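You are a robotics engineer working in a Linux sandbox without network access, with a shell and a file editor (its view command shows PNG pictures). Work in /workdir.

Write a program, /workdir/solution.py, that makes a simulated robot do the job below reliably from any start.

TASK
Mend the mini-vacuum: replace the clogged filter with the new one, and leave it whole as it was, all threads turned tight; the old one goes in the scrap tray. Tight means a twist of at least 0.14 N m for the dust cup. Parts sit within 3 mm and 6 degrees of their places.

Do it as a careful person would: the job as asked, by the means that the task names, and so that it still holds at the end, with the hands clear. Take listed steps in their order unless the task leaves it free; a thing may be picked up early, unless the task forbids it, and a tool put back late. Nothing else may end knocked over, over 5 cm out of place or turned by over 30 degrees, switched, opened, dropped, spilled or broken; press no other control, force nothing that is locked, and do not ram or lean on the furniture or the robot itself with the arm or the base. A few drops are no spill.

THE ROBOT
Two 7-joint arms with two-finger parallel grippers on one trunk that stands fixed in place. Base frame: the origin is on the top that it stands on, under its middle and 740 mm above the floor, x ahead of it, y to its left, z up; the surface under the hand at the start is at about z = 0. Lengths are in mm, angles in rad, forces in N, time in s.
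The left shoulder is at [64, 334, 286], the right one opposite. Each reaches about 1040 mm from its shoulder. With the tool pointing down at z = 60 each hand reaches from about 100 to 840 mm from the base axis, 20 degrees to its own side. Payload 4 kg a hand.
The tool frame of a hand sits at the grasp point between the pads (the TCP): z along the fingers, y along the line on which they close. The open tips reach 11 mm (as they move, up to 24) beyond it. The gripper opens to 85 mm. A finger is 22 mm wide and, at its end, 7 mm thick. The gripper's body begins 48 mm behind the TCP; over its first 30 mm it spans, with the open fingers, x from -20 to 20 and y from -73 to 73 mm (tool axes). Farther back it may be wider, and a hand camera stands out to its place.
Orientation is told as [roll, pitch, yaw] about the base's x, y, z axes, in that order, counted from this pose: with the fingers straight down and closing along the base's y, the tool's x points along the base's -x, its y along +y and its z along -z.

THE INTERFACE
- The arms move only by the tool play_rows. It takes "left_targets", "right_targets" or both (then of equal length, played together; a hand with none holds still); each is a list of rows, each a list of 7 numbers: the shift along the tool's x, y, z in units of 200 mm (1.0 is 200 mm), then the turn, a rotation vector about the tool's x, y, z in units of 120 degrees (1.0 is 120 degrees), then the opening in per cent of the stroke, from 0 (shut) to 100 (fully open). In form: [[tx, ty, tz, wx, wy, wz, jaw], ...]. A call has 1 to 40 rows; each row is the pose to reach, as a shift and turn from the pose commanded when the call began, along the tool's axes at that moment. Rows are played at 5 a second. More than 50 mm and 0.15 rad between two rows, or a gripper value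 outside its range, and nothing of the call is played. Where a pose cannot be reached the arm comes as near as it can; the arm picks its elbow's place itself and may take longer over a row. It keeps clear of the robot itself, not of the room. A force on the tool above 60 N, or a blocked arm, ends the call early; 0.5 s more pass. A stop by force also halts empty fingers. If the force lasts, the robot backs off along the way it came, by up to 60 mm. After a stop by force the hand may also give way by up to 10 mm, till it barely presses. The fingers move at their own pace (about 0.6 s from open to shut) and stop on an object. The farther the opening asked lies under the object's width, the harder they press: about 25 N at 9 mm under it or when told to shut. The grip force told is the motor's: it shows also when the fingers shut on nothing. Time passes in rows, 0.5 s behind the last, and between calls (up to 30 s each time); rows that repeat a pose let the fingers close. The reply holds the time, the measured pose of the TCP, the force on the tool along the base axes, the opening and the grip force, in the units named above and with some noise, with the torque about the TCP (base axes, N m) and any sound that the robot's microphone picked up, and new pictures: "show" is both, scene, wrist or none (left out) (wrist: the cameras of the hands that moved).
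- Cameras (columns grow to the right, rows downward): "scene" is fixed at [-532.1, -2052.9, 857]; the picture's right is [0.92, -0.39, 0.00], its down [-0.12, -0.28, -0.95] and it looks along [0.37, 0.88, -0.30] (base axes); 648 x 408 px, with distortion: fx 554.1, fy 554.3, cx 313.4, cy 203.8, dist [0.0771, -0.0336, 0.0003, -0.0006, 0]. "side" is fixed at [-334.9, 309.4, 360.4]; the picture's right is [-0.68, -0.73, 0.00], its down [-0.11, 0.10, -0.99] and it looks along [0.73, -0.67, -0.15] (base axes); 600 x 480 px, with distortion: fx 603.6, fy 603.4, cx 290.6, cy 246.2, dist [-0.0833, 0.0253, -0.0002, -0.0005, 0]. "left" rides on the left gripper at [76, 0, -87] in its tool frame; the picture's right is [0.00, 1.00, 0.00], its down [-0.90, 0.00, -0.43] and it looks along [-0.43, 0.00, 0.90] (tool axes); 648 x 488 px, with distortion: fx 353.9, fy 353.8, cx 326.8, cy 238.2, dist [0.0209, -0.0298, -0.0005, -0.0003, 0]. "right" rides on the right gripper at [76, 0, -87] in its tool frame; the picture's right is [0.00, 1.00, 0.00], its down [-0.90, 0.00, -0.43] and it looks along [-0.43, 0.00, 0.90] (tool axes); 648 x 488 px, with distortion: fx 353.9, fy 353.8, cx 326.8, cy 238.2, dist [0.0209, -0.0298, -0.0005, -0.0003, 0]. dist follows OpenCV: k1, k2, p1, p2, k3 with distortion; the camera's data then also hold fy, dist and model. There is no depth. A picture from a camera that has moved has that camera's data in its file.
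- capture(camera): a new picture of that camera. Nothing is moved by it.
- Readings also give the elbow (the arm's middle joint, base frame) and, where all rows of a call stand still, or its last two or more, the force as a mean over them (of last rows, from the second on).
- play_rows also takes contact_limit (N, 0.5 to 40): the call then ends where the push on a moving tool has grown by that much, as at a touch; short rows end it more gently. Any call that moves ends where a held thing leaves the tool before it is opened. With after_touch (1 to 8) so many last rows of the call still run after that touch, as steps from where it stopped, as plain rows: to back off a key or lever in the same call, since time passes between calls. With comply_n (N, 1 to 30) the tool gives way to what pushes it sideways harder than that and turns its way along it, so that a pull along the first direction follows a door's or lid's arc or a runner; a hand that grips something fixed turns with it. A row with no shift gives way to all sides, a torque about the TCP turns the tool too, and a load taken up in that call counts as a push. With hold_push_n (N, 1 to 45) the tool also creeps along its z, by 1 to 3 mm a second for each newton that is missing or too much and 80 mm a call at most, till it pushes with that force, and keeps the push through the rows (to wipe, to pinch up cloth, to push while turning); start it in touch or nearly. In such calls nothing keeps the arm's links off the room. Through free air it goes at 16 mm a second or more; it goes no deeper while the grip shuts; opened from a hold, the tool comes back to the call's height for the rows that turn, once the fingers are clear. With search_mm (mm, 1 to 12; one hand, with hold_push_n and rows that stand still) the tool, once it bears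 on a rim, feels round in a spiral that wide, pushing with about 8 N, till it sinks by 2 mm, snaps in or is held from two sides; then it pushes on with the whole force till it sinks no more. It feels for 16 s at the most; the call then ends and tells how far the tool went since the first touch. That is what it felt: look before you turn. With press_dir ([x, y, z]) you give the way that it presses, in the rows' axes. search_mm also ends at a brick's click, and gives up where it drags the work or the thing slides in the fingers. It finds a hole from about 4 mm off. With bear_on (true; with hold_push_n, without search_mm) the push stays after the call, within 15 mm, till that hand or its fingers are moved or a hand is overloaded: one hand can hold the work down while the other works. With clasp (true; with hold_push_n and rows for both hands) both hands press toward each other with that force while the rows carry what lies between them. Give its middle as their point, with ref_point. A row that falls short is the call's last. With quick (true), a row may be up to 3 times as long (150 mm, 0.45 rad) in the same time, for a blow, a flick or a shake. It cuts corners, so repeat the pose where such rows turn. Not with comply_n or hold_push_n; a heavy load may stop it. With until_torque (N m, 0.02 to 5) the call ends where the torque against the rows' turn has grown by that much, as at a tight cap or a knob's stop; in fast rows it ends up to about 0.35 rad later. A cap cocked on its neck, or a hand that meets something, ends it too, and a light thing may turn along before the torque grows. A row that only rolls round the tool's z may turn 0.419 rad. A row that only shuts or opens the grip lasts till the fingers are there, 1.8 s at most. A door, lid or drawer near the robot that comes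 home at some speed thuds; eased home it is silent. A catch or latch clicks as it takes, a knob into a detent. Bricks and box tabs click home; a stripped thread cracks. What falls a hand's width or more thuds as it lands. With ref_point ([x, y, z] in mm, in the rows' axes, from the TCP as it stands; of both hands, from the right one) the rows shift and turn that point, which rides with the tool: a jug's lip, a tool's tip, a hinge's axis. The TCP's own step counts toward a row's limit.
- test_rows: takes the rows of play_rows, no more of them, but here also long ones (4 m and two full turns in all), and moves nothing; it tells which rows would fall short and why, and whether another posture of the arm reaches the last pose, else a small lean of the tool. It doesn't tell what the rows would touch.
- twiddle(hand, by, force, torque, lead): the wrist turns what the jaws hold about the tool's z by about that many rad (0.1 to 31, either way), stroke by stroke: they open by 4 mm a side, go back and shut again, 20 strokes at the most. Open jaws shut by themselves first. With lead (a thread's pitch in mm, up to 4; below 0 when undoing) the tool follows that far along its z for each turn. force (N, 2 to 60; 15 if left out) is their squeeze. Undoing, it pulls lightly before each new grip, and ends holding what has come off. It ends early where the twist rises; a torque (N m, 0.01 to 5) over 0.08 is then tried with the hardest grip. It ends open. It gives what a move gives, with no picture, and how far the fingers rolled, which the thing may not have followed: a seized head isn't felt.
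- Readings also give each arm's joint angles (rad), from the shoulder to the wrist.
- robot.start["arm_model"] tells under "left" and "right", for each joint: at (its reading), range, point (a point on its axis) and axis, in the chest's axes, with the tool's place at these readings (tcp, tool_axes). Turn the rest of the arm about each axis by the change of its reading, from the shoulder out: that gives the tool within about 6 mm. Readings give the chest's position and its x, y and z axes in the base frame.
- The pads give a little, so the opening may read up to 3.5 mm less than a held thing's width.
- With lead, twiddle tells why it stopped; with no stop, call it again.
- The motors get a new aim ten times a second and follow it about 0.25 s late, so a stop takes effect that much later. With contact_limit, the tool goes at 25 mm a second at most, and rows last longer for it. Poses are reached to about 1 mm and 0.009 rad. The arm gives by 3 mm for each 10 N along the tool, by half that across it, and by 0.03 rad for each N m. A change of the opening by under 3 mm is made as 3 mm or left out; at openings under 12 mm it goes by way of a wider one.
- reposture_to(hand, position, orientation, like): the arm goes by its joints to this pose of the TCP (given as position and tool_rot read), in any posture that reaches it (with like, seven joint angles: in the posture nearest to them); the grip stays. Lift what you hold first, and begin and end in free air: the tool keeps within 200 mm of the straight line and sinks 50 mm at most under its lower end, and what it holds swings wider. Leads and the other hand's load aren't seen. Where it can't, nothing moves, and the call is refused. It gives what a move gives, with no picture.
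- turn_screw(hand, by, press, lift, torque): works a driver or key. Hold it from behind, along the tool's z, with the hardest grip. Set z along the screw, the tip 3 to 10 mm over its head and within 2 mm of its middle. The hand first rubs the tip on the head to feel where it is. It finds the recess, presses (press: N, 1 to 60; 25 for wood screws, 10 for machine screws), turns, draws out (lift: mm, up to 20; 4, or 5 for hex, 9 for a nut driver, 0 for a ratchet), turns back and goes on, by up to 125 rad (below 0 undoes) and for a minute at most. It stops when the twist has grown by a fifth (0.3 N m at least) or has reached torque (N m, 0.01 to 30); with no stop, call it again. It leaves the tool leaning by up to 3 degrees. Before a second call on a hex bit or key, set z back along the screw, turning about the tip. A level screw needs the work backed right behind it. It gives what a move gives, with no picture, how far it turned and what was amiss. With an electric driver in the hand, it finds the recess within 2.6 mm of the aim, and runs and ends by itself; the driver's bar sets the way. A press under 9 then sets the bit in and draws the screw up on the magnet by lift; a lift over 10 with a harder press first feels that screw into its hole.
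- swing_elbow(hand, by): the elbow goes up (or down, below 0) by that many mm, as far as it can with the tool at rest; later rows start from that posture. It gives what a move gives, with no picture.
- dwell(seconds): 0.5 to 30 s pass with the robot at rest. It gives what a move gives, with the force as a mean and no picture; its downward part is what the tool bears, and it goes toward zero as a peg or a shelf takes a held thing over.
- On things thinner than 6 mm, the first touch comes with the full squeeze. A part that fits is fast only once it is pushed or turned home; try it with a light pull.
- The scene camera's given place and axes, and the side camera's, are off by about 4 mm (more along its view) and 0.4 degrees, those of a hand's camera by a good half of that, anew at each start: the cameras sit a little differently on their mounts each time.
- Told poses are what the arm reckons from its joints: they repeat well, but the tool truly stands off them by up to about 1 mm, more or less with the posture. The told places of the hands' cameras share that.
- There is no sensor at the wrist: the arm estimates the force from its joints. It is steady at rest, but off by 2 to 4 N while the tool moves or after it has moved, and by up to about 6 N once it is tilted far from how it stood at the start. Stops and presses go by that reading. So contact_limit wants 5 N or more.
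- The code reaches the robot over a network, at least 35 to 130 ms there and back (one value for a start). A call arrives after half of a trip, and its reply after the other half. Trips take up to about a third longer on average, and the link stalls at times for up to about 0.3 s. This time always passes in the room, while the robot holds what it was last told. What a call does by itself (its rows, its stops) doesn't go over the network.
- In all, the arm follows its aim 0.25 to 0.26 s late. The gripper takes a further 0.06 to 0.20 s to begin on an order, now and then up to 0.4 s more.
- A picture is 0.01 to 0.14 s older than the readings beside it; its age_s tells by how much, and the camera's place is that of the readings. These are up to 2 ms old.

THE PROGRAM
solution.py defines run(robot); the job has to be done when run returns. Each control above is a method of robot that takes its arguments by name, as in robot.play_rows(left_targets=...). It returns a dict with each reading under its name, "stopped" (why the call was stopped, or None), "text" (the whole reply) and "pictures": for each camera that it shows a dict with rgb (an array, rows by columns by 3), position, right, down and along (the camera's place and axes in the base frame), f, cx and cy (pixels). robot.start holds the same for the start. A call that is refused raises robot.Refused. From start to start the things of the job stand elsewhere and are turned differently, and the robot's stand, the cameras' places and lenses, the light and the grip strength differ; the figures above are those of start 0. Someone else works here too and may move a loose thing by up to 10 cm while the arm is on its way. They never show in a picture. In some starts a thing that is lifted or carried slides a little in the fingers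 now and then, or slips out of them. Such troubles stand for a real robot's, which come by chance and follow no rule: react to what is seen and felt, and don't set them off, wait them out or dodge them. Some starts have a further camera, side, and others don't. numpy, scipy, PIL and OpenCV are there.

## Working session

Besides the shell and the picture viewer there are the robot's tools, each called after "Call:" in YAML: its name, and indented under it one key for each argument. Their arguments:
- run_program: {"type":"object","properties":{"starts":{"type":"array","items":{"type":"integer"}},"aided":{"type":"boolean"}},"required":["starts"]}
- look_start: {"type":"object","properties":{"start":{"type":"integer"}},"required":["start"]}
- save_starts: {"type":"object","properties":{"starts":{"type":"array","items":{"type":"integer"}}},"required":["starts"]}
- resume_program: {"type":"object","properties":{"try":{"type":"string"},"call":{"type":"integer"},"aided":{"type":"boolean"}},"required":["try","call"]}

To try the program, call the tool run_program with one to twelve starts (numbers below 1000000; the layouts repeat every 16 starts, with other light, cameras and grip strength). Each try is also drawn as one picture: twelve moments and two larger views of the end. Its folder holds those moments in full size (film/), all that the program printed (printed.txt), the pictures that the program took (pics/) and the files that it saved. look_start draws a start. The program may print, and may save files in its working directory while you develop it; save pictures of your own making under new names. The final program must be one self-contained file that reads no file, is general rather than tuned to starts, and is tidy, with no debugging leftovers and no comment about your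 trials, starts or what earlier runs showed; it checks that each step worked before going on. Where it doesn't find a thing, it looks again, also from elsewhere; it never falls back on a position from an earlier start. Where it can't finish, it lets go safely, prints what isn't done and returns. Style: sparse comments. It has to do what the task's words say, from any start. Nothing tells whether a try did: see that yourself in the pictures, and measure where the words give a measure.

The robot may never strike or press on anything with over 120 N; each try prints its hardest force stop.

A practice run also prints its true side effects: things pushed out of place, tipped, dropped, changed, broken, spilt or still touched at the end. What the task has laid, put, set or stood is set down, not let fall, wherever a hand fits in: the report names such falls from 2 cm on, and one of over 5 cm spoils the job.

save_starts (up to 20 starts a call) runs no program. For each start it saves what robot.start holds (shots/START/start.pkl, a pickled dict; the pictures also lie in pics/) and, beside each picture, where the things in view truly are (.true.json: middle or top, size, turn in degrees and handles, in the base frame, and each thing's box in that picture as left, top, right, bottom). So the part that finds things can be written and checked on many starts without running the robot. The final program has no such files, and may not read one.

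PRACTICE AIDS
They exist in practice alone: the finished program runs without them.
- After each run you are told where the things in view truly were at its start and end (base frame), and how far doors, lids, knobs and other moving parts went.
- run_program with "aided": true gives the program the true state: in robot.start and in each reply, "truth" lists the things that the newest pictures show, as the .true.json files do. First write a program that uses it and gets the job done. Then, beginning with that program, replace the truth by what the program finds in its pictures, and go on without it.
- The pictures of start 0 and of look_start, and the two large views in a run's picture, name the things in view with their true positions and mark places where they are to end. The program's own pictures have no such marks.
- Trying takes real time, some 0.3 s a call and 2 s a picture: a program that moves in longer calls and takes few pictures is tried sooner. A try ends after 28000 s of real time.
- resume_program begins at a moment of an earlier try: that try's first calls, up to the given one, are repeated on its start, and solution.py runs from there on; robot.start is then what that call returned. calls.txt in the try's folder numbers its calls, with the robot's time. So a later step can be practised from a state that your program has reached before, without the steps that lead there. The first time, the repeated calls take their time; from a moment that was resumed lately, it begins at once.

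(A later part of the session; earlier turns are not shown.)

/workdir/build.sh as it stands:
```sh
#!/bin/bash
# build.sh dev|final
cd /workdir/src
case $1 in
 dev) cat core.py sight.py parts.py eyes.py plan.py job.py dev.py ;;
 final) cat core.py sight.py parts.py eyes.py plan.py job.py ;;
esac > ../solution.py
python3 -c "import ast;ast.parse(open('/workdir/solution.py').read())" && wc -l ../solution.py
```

```bash
cd /workdir && cat src/sight.py; cat src/dev.py src/exp.py; cat tools/mkdrop.sh tools/mkexp.sh tools/drops.sh
```

```text
# Hue as log(r/g) and log(b/g) with its leeway, then the range of brightness; the bare table is (0, 0) and 1.
COLOURS = {
    "table": ((0, 0), 0.04, 0.4, 9),
    "white": ((-0.03, 0.07), 0.04, 0.3, 9),
    "pale": ((-0.02, 0.05), 0.045, 0.3, 9),
    "grey": ((-0.04, 0.09), 0.09, 0, 9),
    "dark": ((-0.05, 0.11), 0.13, 0, 0.52),
    "tan": ((0.05, -0.05), 0.05, 0.2, 0.95),
    "brown": ((0.11, -0.1), 0.15, 0, 0.4),
    "orange": ((0.54, -0.47), (0.2, 0.36), 0, 9),
    "blue": ((-0.54, 0.6), 0.3, 0, 9),
    "red": ((0.8, 0), 0.3, 0, 9),
}


def camera_axes(picture):
    return np.array([picture[key] for key in ("right", "down", "along")], float).T


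def table_colour(pictures):
    pixels = np.vstack([cv2.blur(p["rgb"], (3, 3))[:300:4, ::4].reshape(-1, 3) for p in pictures]) + 1.0
    hue = np.log(pixels[:, ::2] / pixels[:, 1:2])
    keep = (abs(hue) < 0.35).all(1) & (pixels[:, 1] > np.percentile(pixels[:, 1], 40))
    for leeway in (0.06, 0.03):
        keep &= (abs(hue - np.median(hue[keep], 0)) < leeway).all(1)
    return np.median(pixels[keep], 0)


def sample(image, pixels):
    flat = pixels.reshape(-1, pixels.shape[-2], 2).astype(np.float32)
    return cv2.remap(image, flat, None, cv2.INTER_LINEAR).reshape(pixels.shape[:-1] + image.shape[2:])


class View:
    """A picture from a hand's camera, with maps of its edges and colours."""

    def __init__(self, picture, mount, tcp, opening):
        self.picture, self.mount, self.tcp, self.opening, self.maps = picture, mount, tcp, opening, {}
        self.told = camera_axes(picture)
        self.tool = self.told @ mount[1].T
        self.correct(np.zeros(6))

    def correct(self, error):
        """Place the camera by the hand's own reading, corrected by a shift and a turn in the camera's axes."""
        self.eye = self.tcp + self.tool @ self.mount[0] + self.told @ error[:3]
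        self.frame = self.told @ Rotation.from_rotvec(error[3:]).as_matrix()

    def project(self, points):
        p = self.picture
        local = (points - self.eye) @ self.frame
        x, y = np.moveaxis(np.clip(local[..., :2] / np.maximum(local[..., 2:], 1), -1.3, 1.3), -1, 0)
        k1, k2, p1, p2, k3 = p["dist"]
        square = x * x + y * y
        gain = 1 + square * (k1 + square * (k2 + square * k3))
        return np.stack([p["f"] * (x * gain + 2 * p1 * x * y + p2 * (square + 2 * x * x)) + p["cx"],
                         p["fy"] * (y * gain + 2 * p2 * x * y + p1 * (square + 2 * y * y)) + p["cy"]], -1)

    def develop(self, white):
        image = self.picture["rgb"].astype(np.float32) / white.astype(np.float32)
        light = np.log(image + 0.25)
        grey = light.mean(-1)
        tensor = 0
        for channel, blur in ((grey, 0.9), (1.5 * (light[..., 0] - grey), 1.3), (1.5 * (light[..., 2] - grey), 1.3)):
            dy, dx = np.gradient(cv2.GaussianBlur(channel, (0, 0), blur))
            tensor = tensor + np.dstack([dx * dx - dy * dy, 2 * dx * dy, dx * dx + dy * dy])
        self.edges = tensor[..., :2] / (cv2.dilate(tensor[..., 2], np.ones((5, 5))) + 0.013 ** 2)[..., None]
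        smooth = cv2.GaussianBlur(image, (0, 0), 1.2) + 0.01
        self.hue, self.brightness = np.log(smooth[..., ::2] / smooth[..., 1:2]), smooth[..., 1]
        self.clear = self.beside_fingers()

    def beside_fingers(self):
        clear = np.zeros(self.brightness.shape, np.float32)
        clear[3:-40, 3:-3] = 1
        half, tip = self.opening / 2, fingertip(self.opening)
        boxes = [(11.5, (half, half + 9), (tip - 40, tip)), (12, (half + 6, half + 15), (tip - 50, tip - 9)),
                 (20, (half + 3, half + 26), (tip - 62, tip - 38)),
                 (20, (half / 2 + 6, half / 2 + 48), (-80, tip - 56))]
        for side in (-1, 1):
            for width, ys, zs in boxes:
                corners = np.array([(x, side * y, z) for x in (-width, width) for y in ys for z in zs])
                outline = cv2.convexHull(self.project(self.tcp + corners @ self.tool.T).round().astype(np.int32))
                cv2.fillConvexPoly(clear, outline, 0)
        return cv2.erode(clear, np.ones((3, 3)))

    def colour(self, name):
        if name not in self.maps:
            hue, leeway, least, most = COLOURS[name]
            off = np.linalg.norm((self.hue - hue) / leeway, axis=-1)
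            lit = np.clip(np.minimum(self.brightness - least + 0.1, most + 0.1 - self.brightness) * 10, 0, 1)
            self.maps[name] = (lit / (1 + off ** 6)).astype(np.float32)
        return self.maps[name]

    def soft_edges(self, blur):
        if blur and blur not in self.maps:
            self.maps[blur] = cv2.GaussianBlur(self.edges, (0, 0), blur) * float(np.hypot(1, blur))
        return self.maps[blur] if blur else self.edges


class Lathe:
    """The look of a round thing. Its profile runs from the middle of the top round the outside; each row gives
    a ring's radius, height and weight as an edge, then the colour and outline weight of the face after it."""

    def __init__(self, *profile, squash=1.0):
        self.stretch = np.array([1, squash, 1])
        corners = np.array([row[:2] for row in profile], float)
        run = np.diff(corners, axis=0)
        normals = unit(np.c_[-run[:, 1], run[:, 0]])
        rings, outlines, patches = [], [], []
        for i, (radius, height, weight, colour, outline) in enumerate(profile):
            before, after = normals[max(i - 1, 0)], normals[min(i, len(normals) - 1)]
            if weight:
                rings += [(radius, height, angle, weight, *before, *after) for angle in np.arange(-174, 180, 12) * DEG]
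            if outline:
                count = int(np.clip(np.linalg.norm(run[i]) / 6, 1, 6))
                outlines += [(*(corners[i] + run[i] * (k + 0.5) / count), side, outline, *after)
                             for k in range(count) for side in (-1, 1)]
            if colour:
                patches += [(*(corners[i] + run[i] * share), angle, list(COLOURS).index(colour), *after)
                            for share in (0.3, 0.75) for angle in np.arange(-160, 180, 40) * DEG]
        self.rings, self.outlines, self.patches = (np.array(rows, float).T for rows in (rings, outlines, patches))

    def seen_from(self, feet, ups, eye):
        """The eye's place beside each placement, a map into the base frame, and how squarely faces are seen."""
        rise = dot(eye - feet, ups)[:, None]
        toward = eye - feet - rise * ups
        out = np.linalg.norm(toward, axis=1)[:, None] + 1e-6
        frames = np.stack([unit(toward), np.cross(ups, unit(toward)), ups], 1)

        def place(x, y, z):
            return np.stack(np.broadcast_arrays(x, y, z + 0 * out), -1) * self.stretch @ frames

        def facing(r, h, angle, nr, nh):
            return (nr * (out * np.cos(angle) - r) + nh * (rise - h)) / np.hypot(out, rise - h)

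        return out, rise, place, facing

    def edges(self, feet, ups, eye):
        """For each placement: points on its edges, their directions and their weights."""
        out, rise, place, facing = self.seen_from(feet, ups, eye)
        r, h, angle, weight, *normals = self.rings
        front = np.maximum(facing(r, h, angle, *normals[:2]), facing(r, h, angle, *normals[2:]))
        rings = (place(r * np.cos(angle), r * np.sin(angle), h), place(-np.sin(angle), np.cos(angle), 0),
                 weight * np.clip(front * 12, 0, 1))
        r, h, side, weight, nr, nh = self.outlines
        cos = (r - nh / nr * (rise - h)) / out
        sin = side * np.sqrt(np.maximum(1 - cos ** 2, 0))
        outlines = place(r * cos, r * sin, h), place(nh * cos, nh * sin, -nr), weight * (abs(cos) < 0.9)
        points, tangents, weights = (np.hstack(pair) for pair in zip(rings, outlines))
        return feet[:, None] + points, tangents, weights

    def spots(self, feet, ups, eye):
        """For each placement: points on its faces, their colours and their weights."""
        _, _, place, facing = self.seen_from(feet, ups, eye)
        r, h, angle, colour, nr, nh = self.patches
        return (feet[:, None] + place(r * np.cos(angle), r * np.sin(angle), h), colour.astype(int),
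                np.clip(facing(r, h, angle, nr, nh) * 3 - 0.2, 0, 1))


class TrayLook:
    """The rim and the inside of the scrap tray, placed by its middle and the direction of its long side."""

    def edges(self, feet, ways, eye):
        steps = np.linspace(-0.85, 0.85, 12)
        rim = np.array([(60 * s, 50 * side, 30, 1, 0, 0) for s in steps for side in (-1, 1)]
                       + [(60 * side, 50 * s, 30, 0, 1, 0) for s in steps for side in (-1, 1)])
        frames = np.stack([ways, np.cross(UP, ways), 0 * ways + UP], 1)
        return feet[:, None] + rim[:, :3] @ frames, rim[:, 3:] @ frames, np.ones((len(feet), len(rim)))

    def spots(self, feet, ways, eye):
        inside = np.array([(56 * x, 46 * y, 30) for x in np.linspace(-1, 1, 5) for y in np.linspace(-1, 1, 5)])
        frames = np.stack([ways, np.cross(UP, ways), 0 * ways + UP], 1)
        return feet[:, None] + inside @ frames, np.full(25, list(COLOURS).index("red")), np.ones((len(feet), 25))


def in_sight(view, points, pixels, screens):
    """Whether points are free of the fingers and, going by the first placement, of the screening solids."""
    seen = sample(view.clear, pixels)
    if screens:
        rays = points[0, :, None] + unit(view.eye - points[0])[:, None] * np.arange(3, 150, 4)[:, None]
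        seen *= np.min([screen(rays) for screen in screens], (0, 2)) > 0
    return seen


def edge_match(view, look, feet, ups, blur, screens):
    """How well the edges of placements agree with a picture, and the share of them that is in sight."""
    points, tangents, weights = look.edges(feet, ups, view.eye)
    pixels = view.project(points)
    dx, dy = np.moveaxis(unit(view.project(points + 0.5 * tangents) - pixels), -1, 0)
    edge = sample(view.soft_edges(blur), pixels)
    seen = weights * in_sight(view, points, pixels, screens)
    along = edge[..., 0] * (dy * dy - dx * dx) - 2 * edge[..., 1] * dx * dy
    return dot(seen, along) / (seen.sum(1) + 2), seen.sum(1) / weights.sum(1)


def colour_match(view, look, feet, ups, screens=()):
    points, colours, weights = look.spots(feet, ups, view.eye)
    pixels = view.project(points)
    seen = weights * in_sight(view, points, pixels, screens)
    agree = sum(dot(seen[:, colours == c], sample(view.colour(list(COLOURS)[c]), pixels[:, colours == c]))
                for c in set(colours))
    return agree / (seen.sum(1) + 0.5)


def best_views(scores):
    """Of several views, the worst third may have had something in the way."""
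    return np.sort(scores, 0)[-((2 * len(scores) + 2) // 3):].mean(0)


def likeness(views, look, feet, ups, blur=0, screens=()):
    """One score for each placement: 0.6 or more for a true match, under 0.4 for chance."""
    scores = []
    for view in views:
        edges, share = edge_match(view, look, feet, ups, blur, screens)
        colours = colour_match(view, look, feet, ups, screens)
        scores.append((edges + 0.15) * (colours + 0.3) * np.minimum(share / 0.3, 1))
    return best_views(scores)


def fit(views, look, foot, up, shifts, turns=(), pivot=None, screens=()):
    """The best placement near a guess, within about these shifts and these turns round a pivot; and its score."""
    ways = np.vstack([np.c_[shifts, np.zeros((len(shifts), 3))]] + [np.r_[0, 0, 0, turn] for turn in turns])
    pivot = foot if pivot is None else pivot
    reach = np.linalg.norm(shifts, axis=1).max() * views[0].picture["f"] / np.linalg.norm(views[0].eye - foot)
    dice, count = np.random.default_rng(1), 100 * len(ways)
    elite, scatter = np.zeros((1, len(ways))), np.eye(len(ways)) * 0.6
    while True:
        parents = elite[(dice.random(count) ** 2 * len(elite)).astype(int)]
        tries = np.vstack([elite, parents + dice.normal(size=parents.shape) @ scatter])
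        moves = tries @ ways
        turned = Rotation.from_rotvec(moves[:, 3:])
        feet, ups = pivot + turned.apply(foot - pivot) + moves[:, :3], turned.apply(up)
        gap = reach / count ** (1 / len(ways))
        scores = likeness(views, look, feet, ups, 3 if gap > 6 else 1.5 if gap > 2.5 else 0, screens)
        order = np.argsort(0.02 * dot(tries, tries) - scores)
        if reach < 0.8:
            return feet[order[0]], ups[order[0]], scores[order[0]]
        elite = tries[order[:count // 16]]
        variance = 0.1 * scatter.T @ scatter + 0.25 * np.cov(elite.T)
        scatter, reach = np.linalg.cholesky(variance).T, reach * 0.55


def across(axis):
    """Two directions square to an axis and to each other."""
    return np.linalg.svd(axis[None])[2][1:]


def search(views, look, feet, ups, middle=0.0, screens=(), free=False):
    """The best of many placements, refined on its level or freely; middle is where along its axis the thing turns."""
    ups = np.broadcast_to(ups, feet.shape)
    batches = np.array_split(np.arange(len(feet)), len(feet) // 4000 + 1)
    hues = np.concatenate([best_views([colour_match(view, look, feet[i], ups[i]) for view in views]) for i in batches])
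    keep = np.argsort(-hues)[:4000]
    keep = keep[hues[keep] > 0.25]
    found = [(None, None, 0.0)]
    if len(keep):
        feet, ups = feet[keep], ups[keep]
        scores = likeness(views, look, feet, ups, 1.5)
        for _ in range(3 if free else 8):
            best = np.argmax(scores)
            if scores[best] < 0.4 * found[-1][2] or scores[best] <= 0:
                break
            turns = 0.2 * across(ups[best]) if free else [0.15 * UP] if abs(ups[best, 2]) < 0.9 else []
            found.append(fit(views, look, feet[best], ups[best], 5 * np.eye(3)[:2 + free], turns,
                             feet[best] + middle * ups[best], screens))
            found.sort(key=lambda placement: placement[2])
            scores[(np.linalg.norm(feet - feet[best], axis=1) < 12) & (ups @ ups[best] > 0.9)] = 0
    return found[-1]


# ---------------- dev shim
import json as _json, time as _time, traceback as _tb, sys as _sys, os as _os
DROPS=False
_f1=lambda v:' '.join(f'{x:.1f}' for x in v); _f2=lambda v:' '.join(f'{x:.2f}' for x in v)
class _Log:
    def __init__(s, robot):
        s._r=robot; s.start=robot.start; s.Refused=robot.Refused; s.n=0; s.shots={}; s.was={}; s.t=0; s.job=None; s.drop=None; s.takes=0
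    def __getattr__(s, name):
        f=getattr(s._r,name)
        def g(**kw):
            who=[]; fr=_sys._getframe(1)
            while fr is not None and len(who)<12:
                if fr.f_code.co_name not in('play','move','call','g','w','run','shot','look','<listcomp>','<lambda>','can_follow','<module>','_run') and fr.f_code.co_filename==_sys._getframe(0).f_code.co_filename: who.append(fr.f_code.co_name)
                fr=fr.f_back
            who='<'.join(who[:2])
            if s.drop and name=='play_rows' and 'right_targets' in kw and s.job.held and s.job.held.name.startswith(s.drop[0][0]) and s.takes>=s.drop[0][1] and who.startswith(s.drop[0][2]):
                rows=kw['right_targets']; k=max(1,int(len(rows)*s.drop[0][3])); s.drop.pop(0); print('INJECTED drop at row',k,'of',len(rows),who)
                f(right_targets=[r[:6]+[r[6] if i<k-1 else 100] for i,r in enumerate(rows[:k+1])]); s.n+=2
                r=f(right_targets=[[0,0,0,0,0,0,rows[0][6]]]*2); r['stopped']='the held thing left the tool' if rows[0][6]==0 else None
                if rows[0][6]: s.job.right.read(r); s.job.lose_held()
            else:
                try: r=f(**kw)
                except s.Refused as e:
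                    print(f'REFUSED {name} {who}: {e}'); raise
                s.n+=1
            if name=='capture':
                s.shots[s.n]={'who':who,'truth':r.get('truth'),'cam':kw['camera'],'reply':s.last,'error':list(s.job.eyes.error)}
                ch=[]
                for t in r.get('truth') or []:
                    if 'centre' not in t: continue
                    o=s.was.get(t['name']); s.was[t['name']]=t
                    if o is not None and (np.abs(np.subtract(o['centre'],t['centre'])).max()>1.5 or abs(o['tilt']-t['tilt'])>1) and 'cloth' not in t['name'] and ('nozzle' not in t['name'] or t['tilt']>3):
                        ch.append(f"{t['name']} {[int(x) for x in t['centre']]} y{t['yaw']:.0f} t{t['tilt']}")
                print(f'{s.n} PIC#{len(s.shots)-1} {who}', '; '.join(ch))
            elif name=='test_rows':
                if 'fall short' in r['text']: print(f"{s.n} test {who}: {r['text'][:200]}")
            else:
                h=kw.get('hand') or ('left' if 'left_targets' in kw else 'right'); s.t=r['t']
                s.last={k:v for k,v in r.items() if k.startswith(('left_','right_'))}
                if name=='twiddle': print('   keys',[k for k in r if not k.startswith(('left_','right_'))])
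                extra=[x for x in r['text'].split('\n') if not x.startswith(('left_','right_','chest','t:')) and 'joints allow' not in x]
                print(f"{s.n} t{r['t']:.0f} {h[0].upper()} {'' if name=='play_rows' else name} {who} p[{_f1(r[h+'_position'])}] r[{_f2(r[h+'_tool_rot'])}] F[{_f1(r[h+'_ft_force'])}] o{r[h+'_opening']} ff{r[h+'_finger_force']} q7 {r[h+'_joint angles'][6]:.1f}", *[x.replace('the force on the tool changed by as much as was asked','TOUCH').split('; the commanded pose')[0] for x in extra])
            return r
        return g
_L=None; _scores=[]
def _spy(owner,name,after):
    f=owner[name] if isinstance(owner,dict) else getattr(owner,name)
    def w(*a,**k):
        n=len(_scores); r=None
        try: r=f(*a,**k); return r
        finally:
            try: after(a,r,_scores[n:])
            except Exception as e: print('   spy',name,repr(e))
    owner.__setitem__(name,w) if isinstance(owner,dict) else setattr(owner,name,w)
def _err(p):
    t=_L.was.get(p.name)
    if p.foot is None: return 'none'
    o=f'{p.place} at[{_f1(p.foot)}]'+(f' ax[{_f2(p.axis)}]' if p.axis[2]<.9999 else '')
    if t is None: return o
    return o+f" err[{_f1(p.foot+p.axis*(50 if p.nozzle else p.height/2)-t['centre'])}] t{t['tilt']}"
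_spy(globals(),'fit',lambda a,r,s:_scores.append(r[2]))
_spy(globals(),'search',lambda a,r,s:print('   search',len(a[2]),f'{r[2]:.2f}',r[0] is not None and _f1(r[0])+' | '+_f2(r[1])))
_spy(Eyes,'calibrate',lambda a,r,s:print(f'   calib {r:.2f}',_f1(a[0].error*[1,1,1,57.3,57.3,57.3]),_f1(a[2].foot)))
_spy(Job,'locate',lambda a,r,s:print('   locate',a[1].name,_f2(s),_err(a[1])))
_spy(Job,'find',lambda a,r,s:print('   find',a[1].name,r,_err(a[1])))
_spy(Job,'watch_held',lambda a,r,s:print('   held',a[0].held and a[0].held.name,_f2(s),f'in[{_f1(a[0].in_hand[0])}] slant{slant(a[0].in_hand)/DEG:.1f}',a[0].held and _err(a[0].held)))
_spy(Job,'sight_seat',lambda a,r,s:print('   seat',_f2(s),r and _f1(r[1]),r and _f1(r[0]-r[1])))
for _n in('insert','slip_over'): _spy(Job,_n,lambda a,r,s:print('   insert',a[0].held and a[0].held.name,r,'off',a[0].held and _f1(a[0].right.pose[:3]+a[0].right.rotation@a[0].in_hand[0]-np.r_[a[-1],a[0].held.seat])))
_spy(Job,'lower',lambda a,r,s:print('   lower',r,'off',_f1(a[0].right.pose[:3]-a[1][:3])))
_spy(Job,'twist',lambda a,r,s:print(f'   twist {a[1]/DEG:.0f} -> {r/DEG:.0f}'))
_spy(Job,'grasp',lambda a,r,s:setattr(_L,'takes',_L.takes+1))
def _mend(s,f=Job.mend):
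    try: f(s)
    except Exception: _tb.print_exc(file=_sys.stdout); raise
Job.mend=_mend
_spy(Job,'__init__',lambda a,r,s:setattr(_L,'job',a[0]))
_run=run
def run(robot):
    global _L
    _L=L=_Log(robot); t0=_time.time(); c0=_time.process_time(); out=_sys.stdout; _sys.stdout=open('log.txt','w',1); err=''
    if DROPS:
        dice=np.random.default_rng(); L.drop=DROPS(dice); print('   plan',L.drop)
    try: _run(L)
    except Exception as e:
        _tb.print_exc(file=_sys.stdout); err=repr(e)[:150]
    _json.dump(L.shots,open('shots.json','w')); _json.dump([x.tolist() for x in L.job.eyes.mount],open('mount.json','w'))
    _sys.stdout.close(); _sys.stdout=out
    said=[x.strip().replace('Trying again: ','')[:70] for x in open('log.txt') if x.startswith(('Try','Stop','Done','INJ'))]
    print(f'calls {L.n} sim {L.t:.0f} real {_time.time()-t0:.0f} cpu {_time.process_time()-c0:.0f}',err,' | '.join(x[:5] if x[:4]=='Done' else x for x in said[-6:]))

def _run(robot):
    job = Job(robot); cup, shroud, sleeve, old, new = job.parts
    job.ready_left(); job.survey(); job.unscrew(); job.arrange((cup, TABLE), (shroud, TABLE))
    job.new = old; dice=np.random.default_rng(); plain=job.slip_over; res=[]; us=list(dice.permutation([1.6,2.0,-1.0,0,1.2])); cur=[0]
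    def off(centre):
        d=-cur[0]*level(job.right.aim[3])[:2]
        print('   OFFSET',cur[0])
        r=plain(centre+d); res.append('+' if r else '-'); return r
    job.slip_over=off
    try:
        for k in range(5):
            job.mishaps=[]; cur[0]=us[k]
            job.arrange((sleeve,TABLE)); job.arrange((old,STAND),(sleeve,STAND))
    finally: print('Done',''.join(res))
cd /workdir; ./build.sh dev; python3 - <<'PY'
s=open('/workdir/solution.py').read()
s=s.replace("DROPS=False","""def DROPS(d):
    N=['dust','mesh','foam','clog','new','foam','mesh','dust']
    return [(N[k],k+1,'travel' if d.random()<.8 else 'rise',round(d.uniform(.2,.95),2)) for k in (int(d.integers(0,4)),int(d.integers(4,8)))]""")
open('/workdir/solution.py','w').write(s)
PY
cd /workdir; ./build.sh dev; cat src/exp.py >> solution.py
cd /workdir; (timeout 560 python3 tools/drops.py $1 0 1 2 3 4 5 6 7 > /tmp/f1.txt 2>&1 &) ; timeout 560 python3 tools/drops.py $1 8 9 10 11 12 13 14 15 > /tmp/f2.txt 2>&1; while pgrep -f tools/drops.py >/dev/null; do sleep 1; done; cat /tmp/f1.txt /tmp/f2.txt > /tmp/f.txt; echo $(grep -c FAIL /tmp/f.txt) of $(wc -l < /tmp/f.txt); grep FAIL /tmp/f.txt | sed -E "s/FAIL Trouble\('there is no clear.*//; s/\.0//g; s/ [0-9]+s T[0-9]+ //; s/ there is no cl//" | cut -c1-200 | head -${2:-30}
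```

```bash
cd /workdir && mkdir -p view/src_046 && cp src/*.py view/src_046/ && bash tools/mkdrop.sh && cat tools/ev.sh && awk 'length>120{print FILENAME": "FNR": "length}' src/{core,sight,parts,eyes,plan,job}.py
```

```text
1717 ../solution.py
#!/bin/bash
# ev.sh RUN FROM [COUNT]: compact log
sed -E 's/ q7 [-0-9.]+//; s/stopped in row//; s/\((right|left) hand\)//; s/ r\[[^]]*\]//; s/ ff[0-9.]+//' /workdir/runs/$1/log.txt | tail -n +$2 | head -${3:-40} | cut -c1-${4:-150}
src/job.py: 357: 121
```

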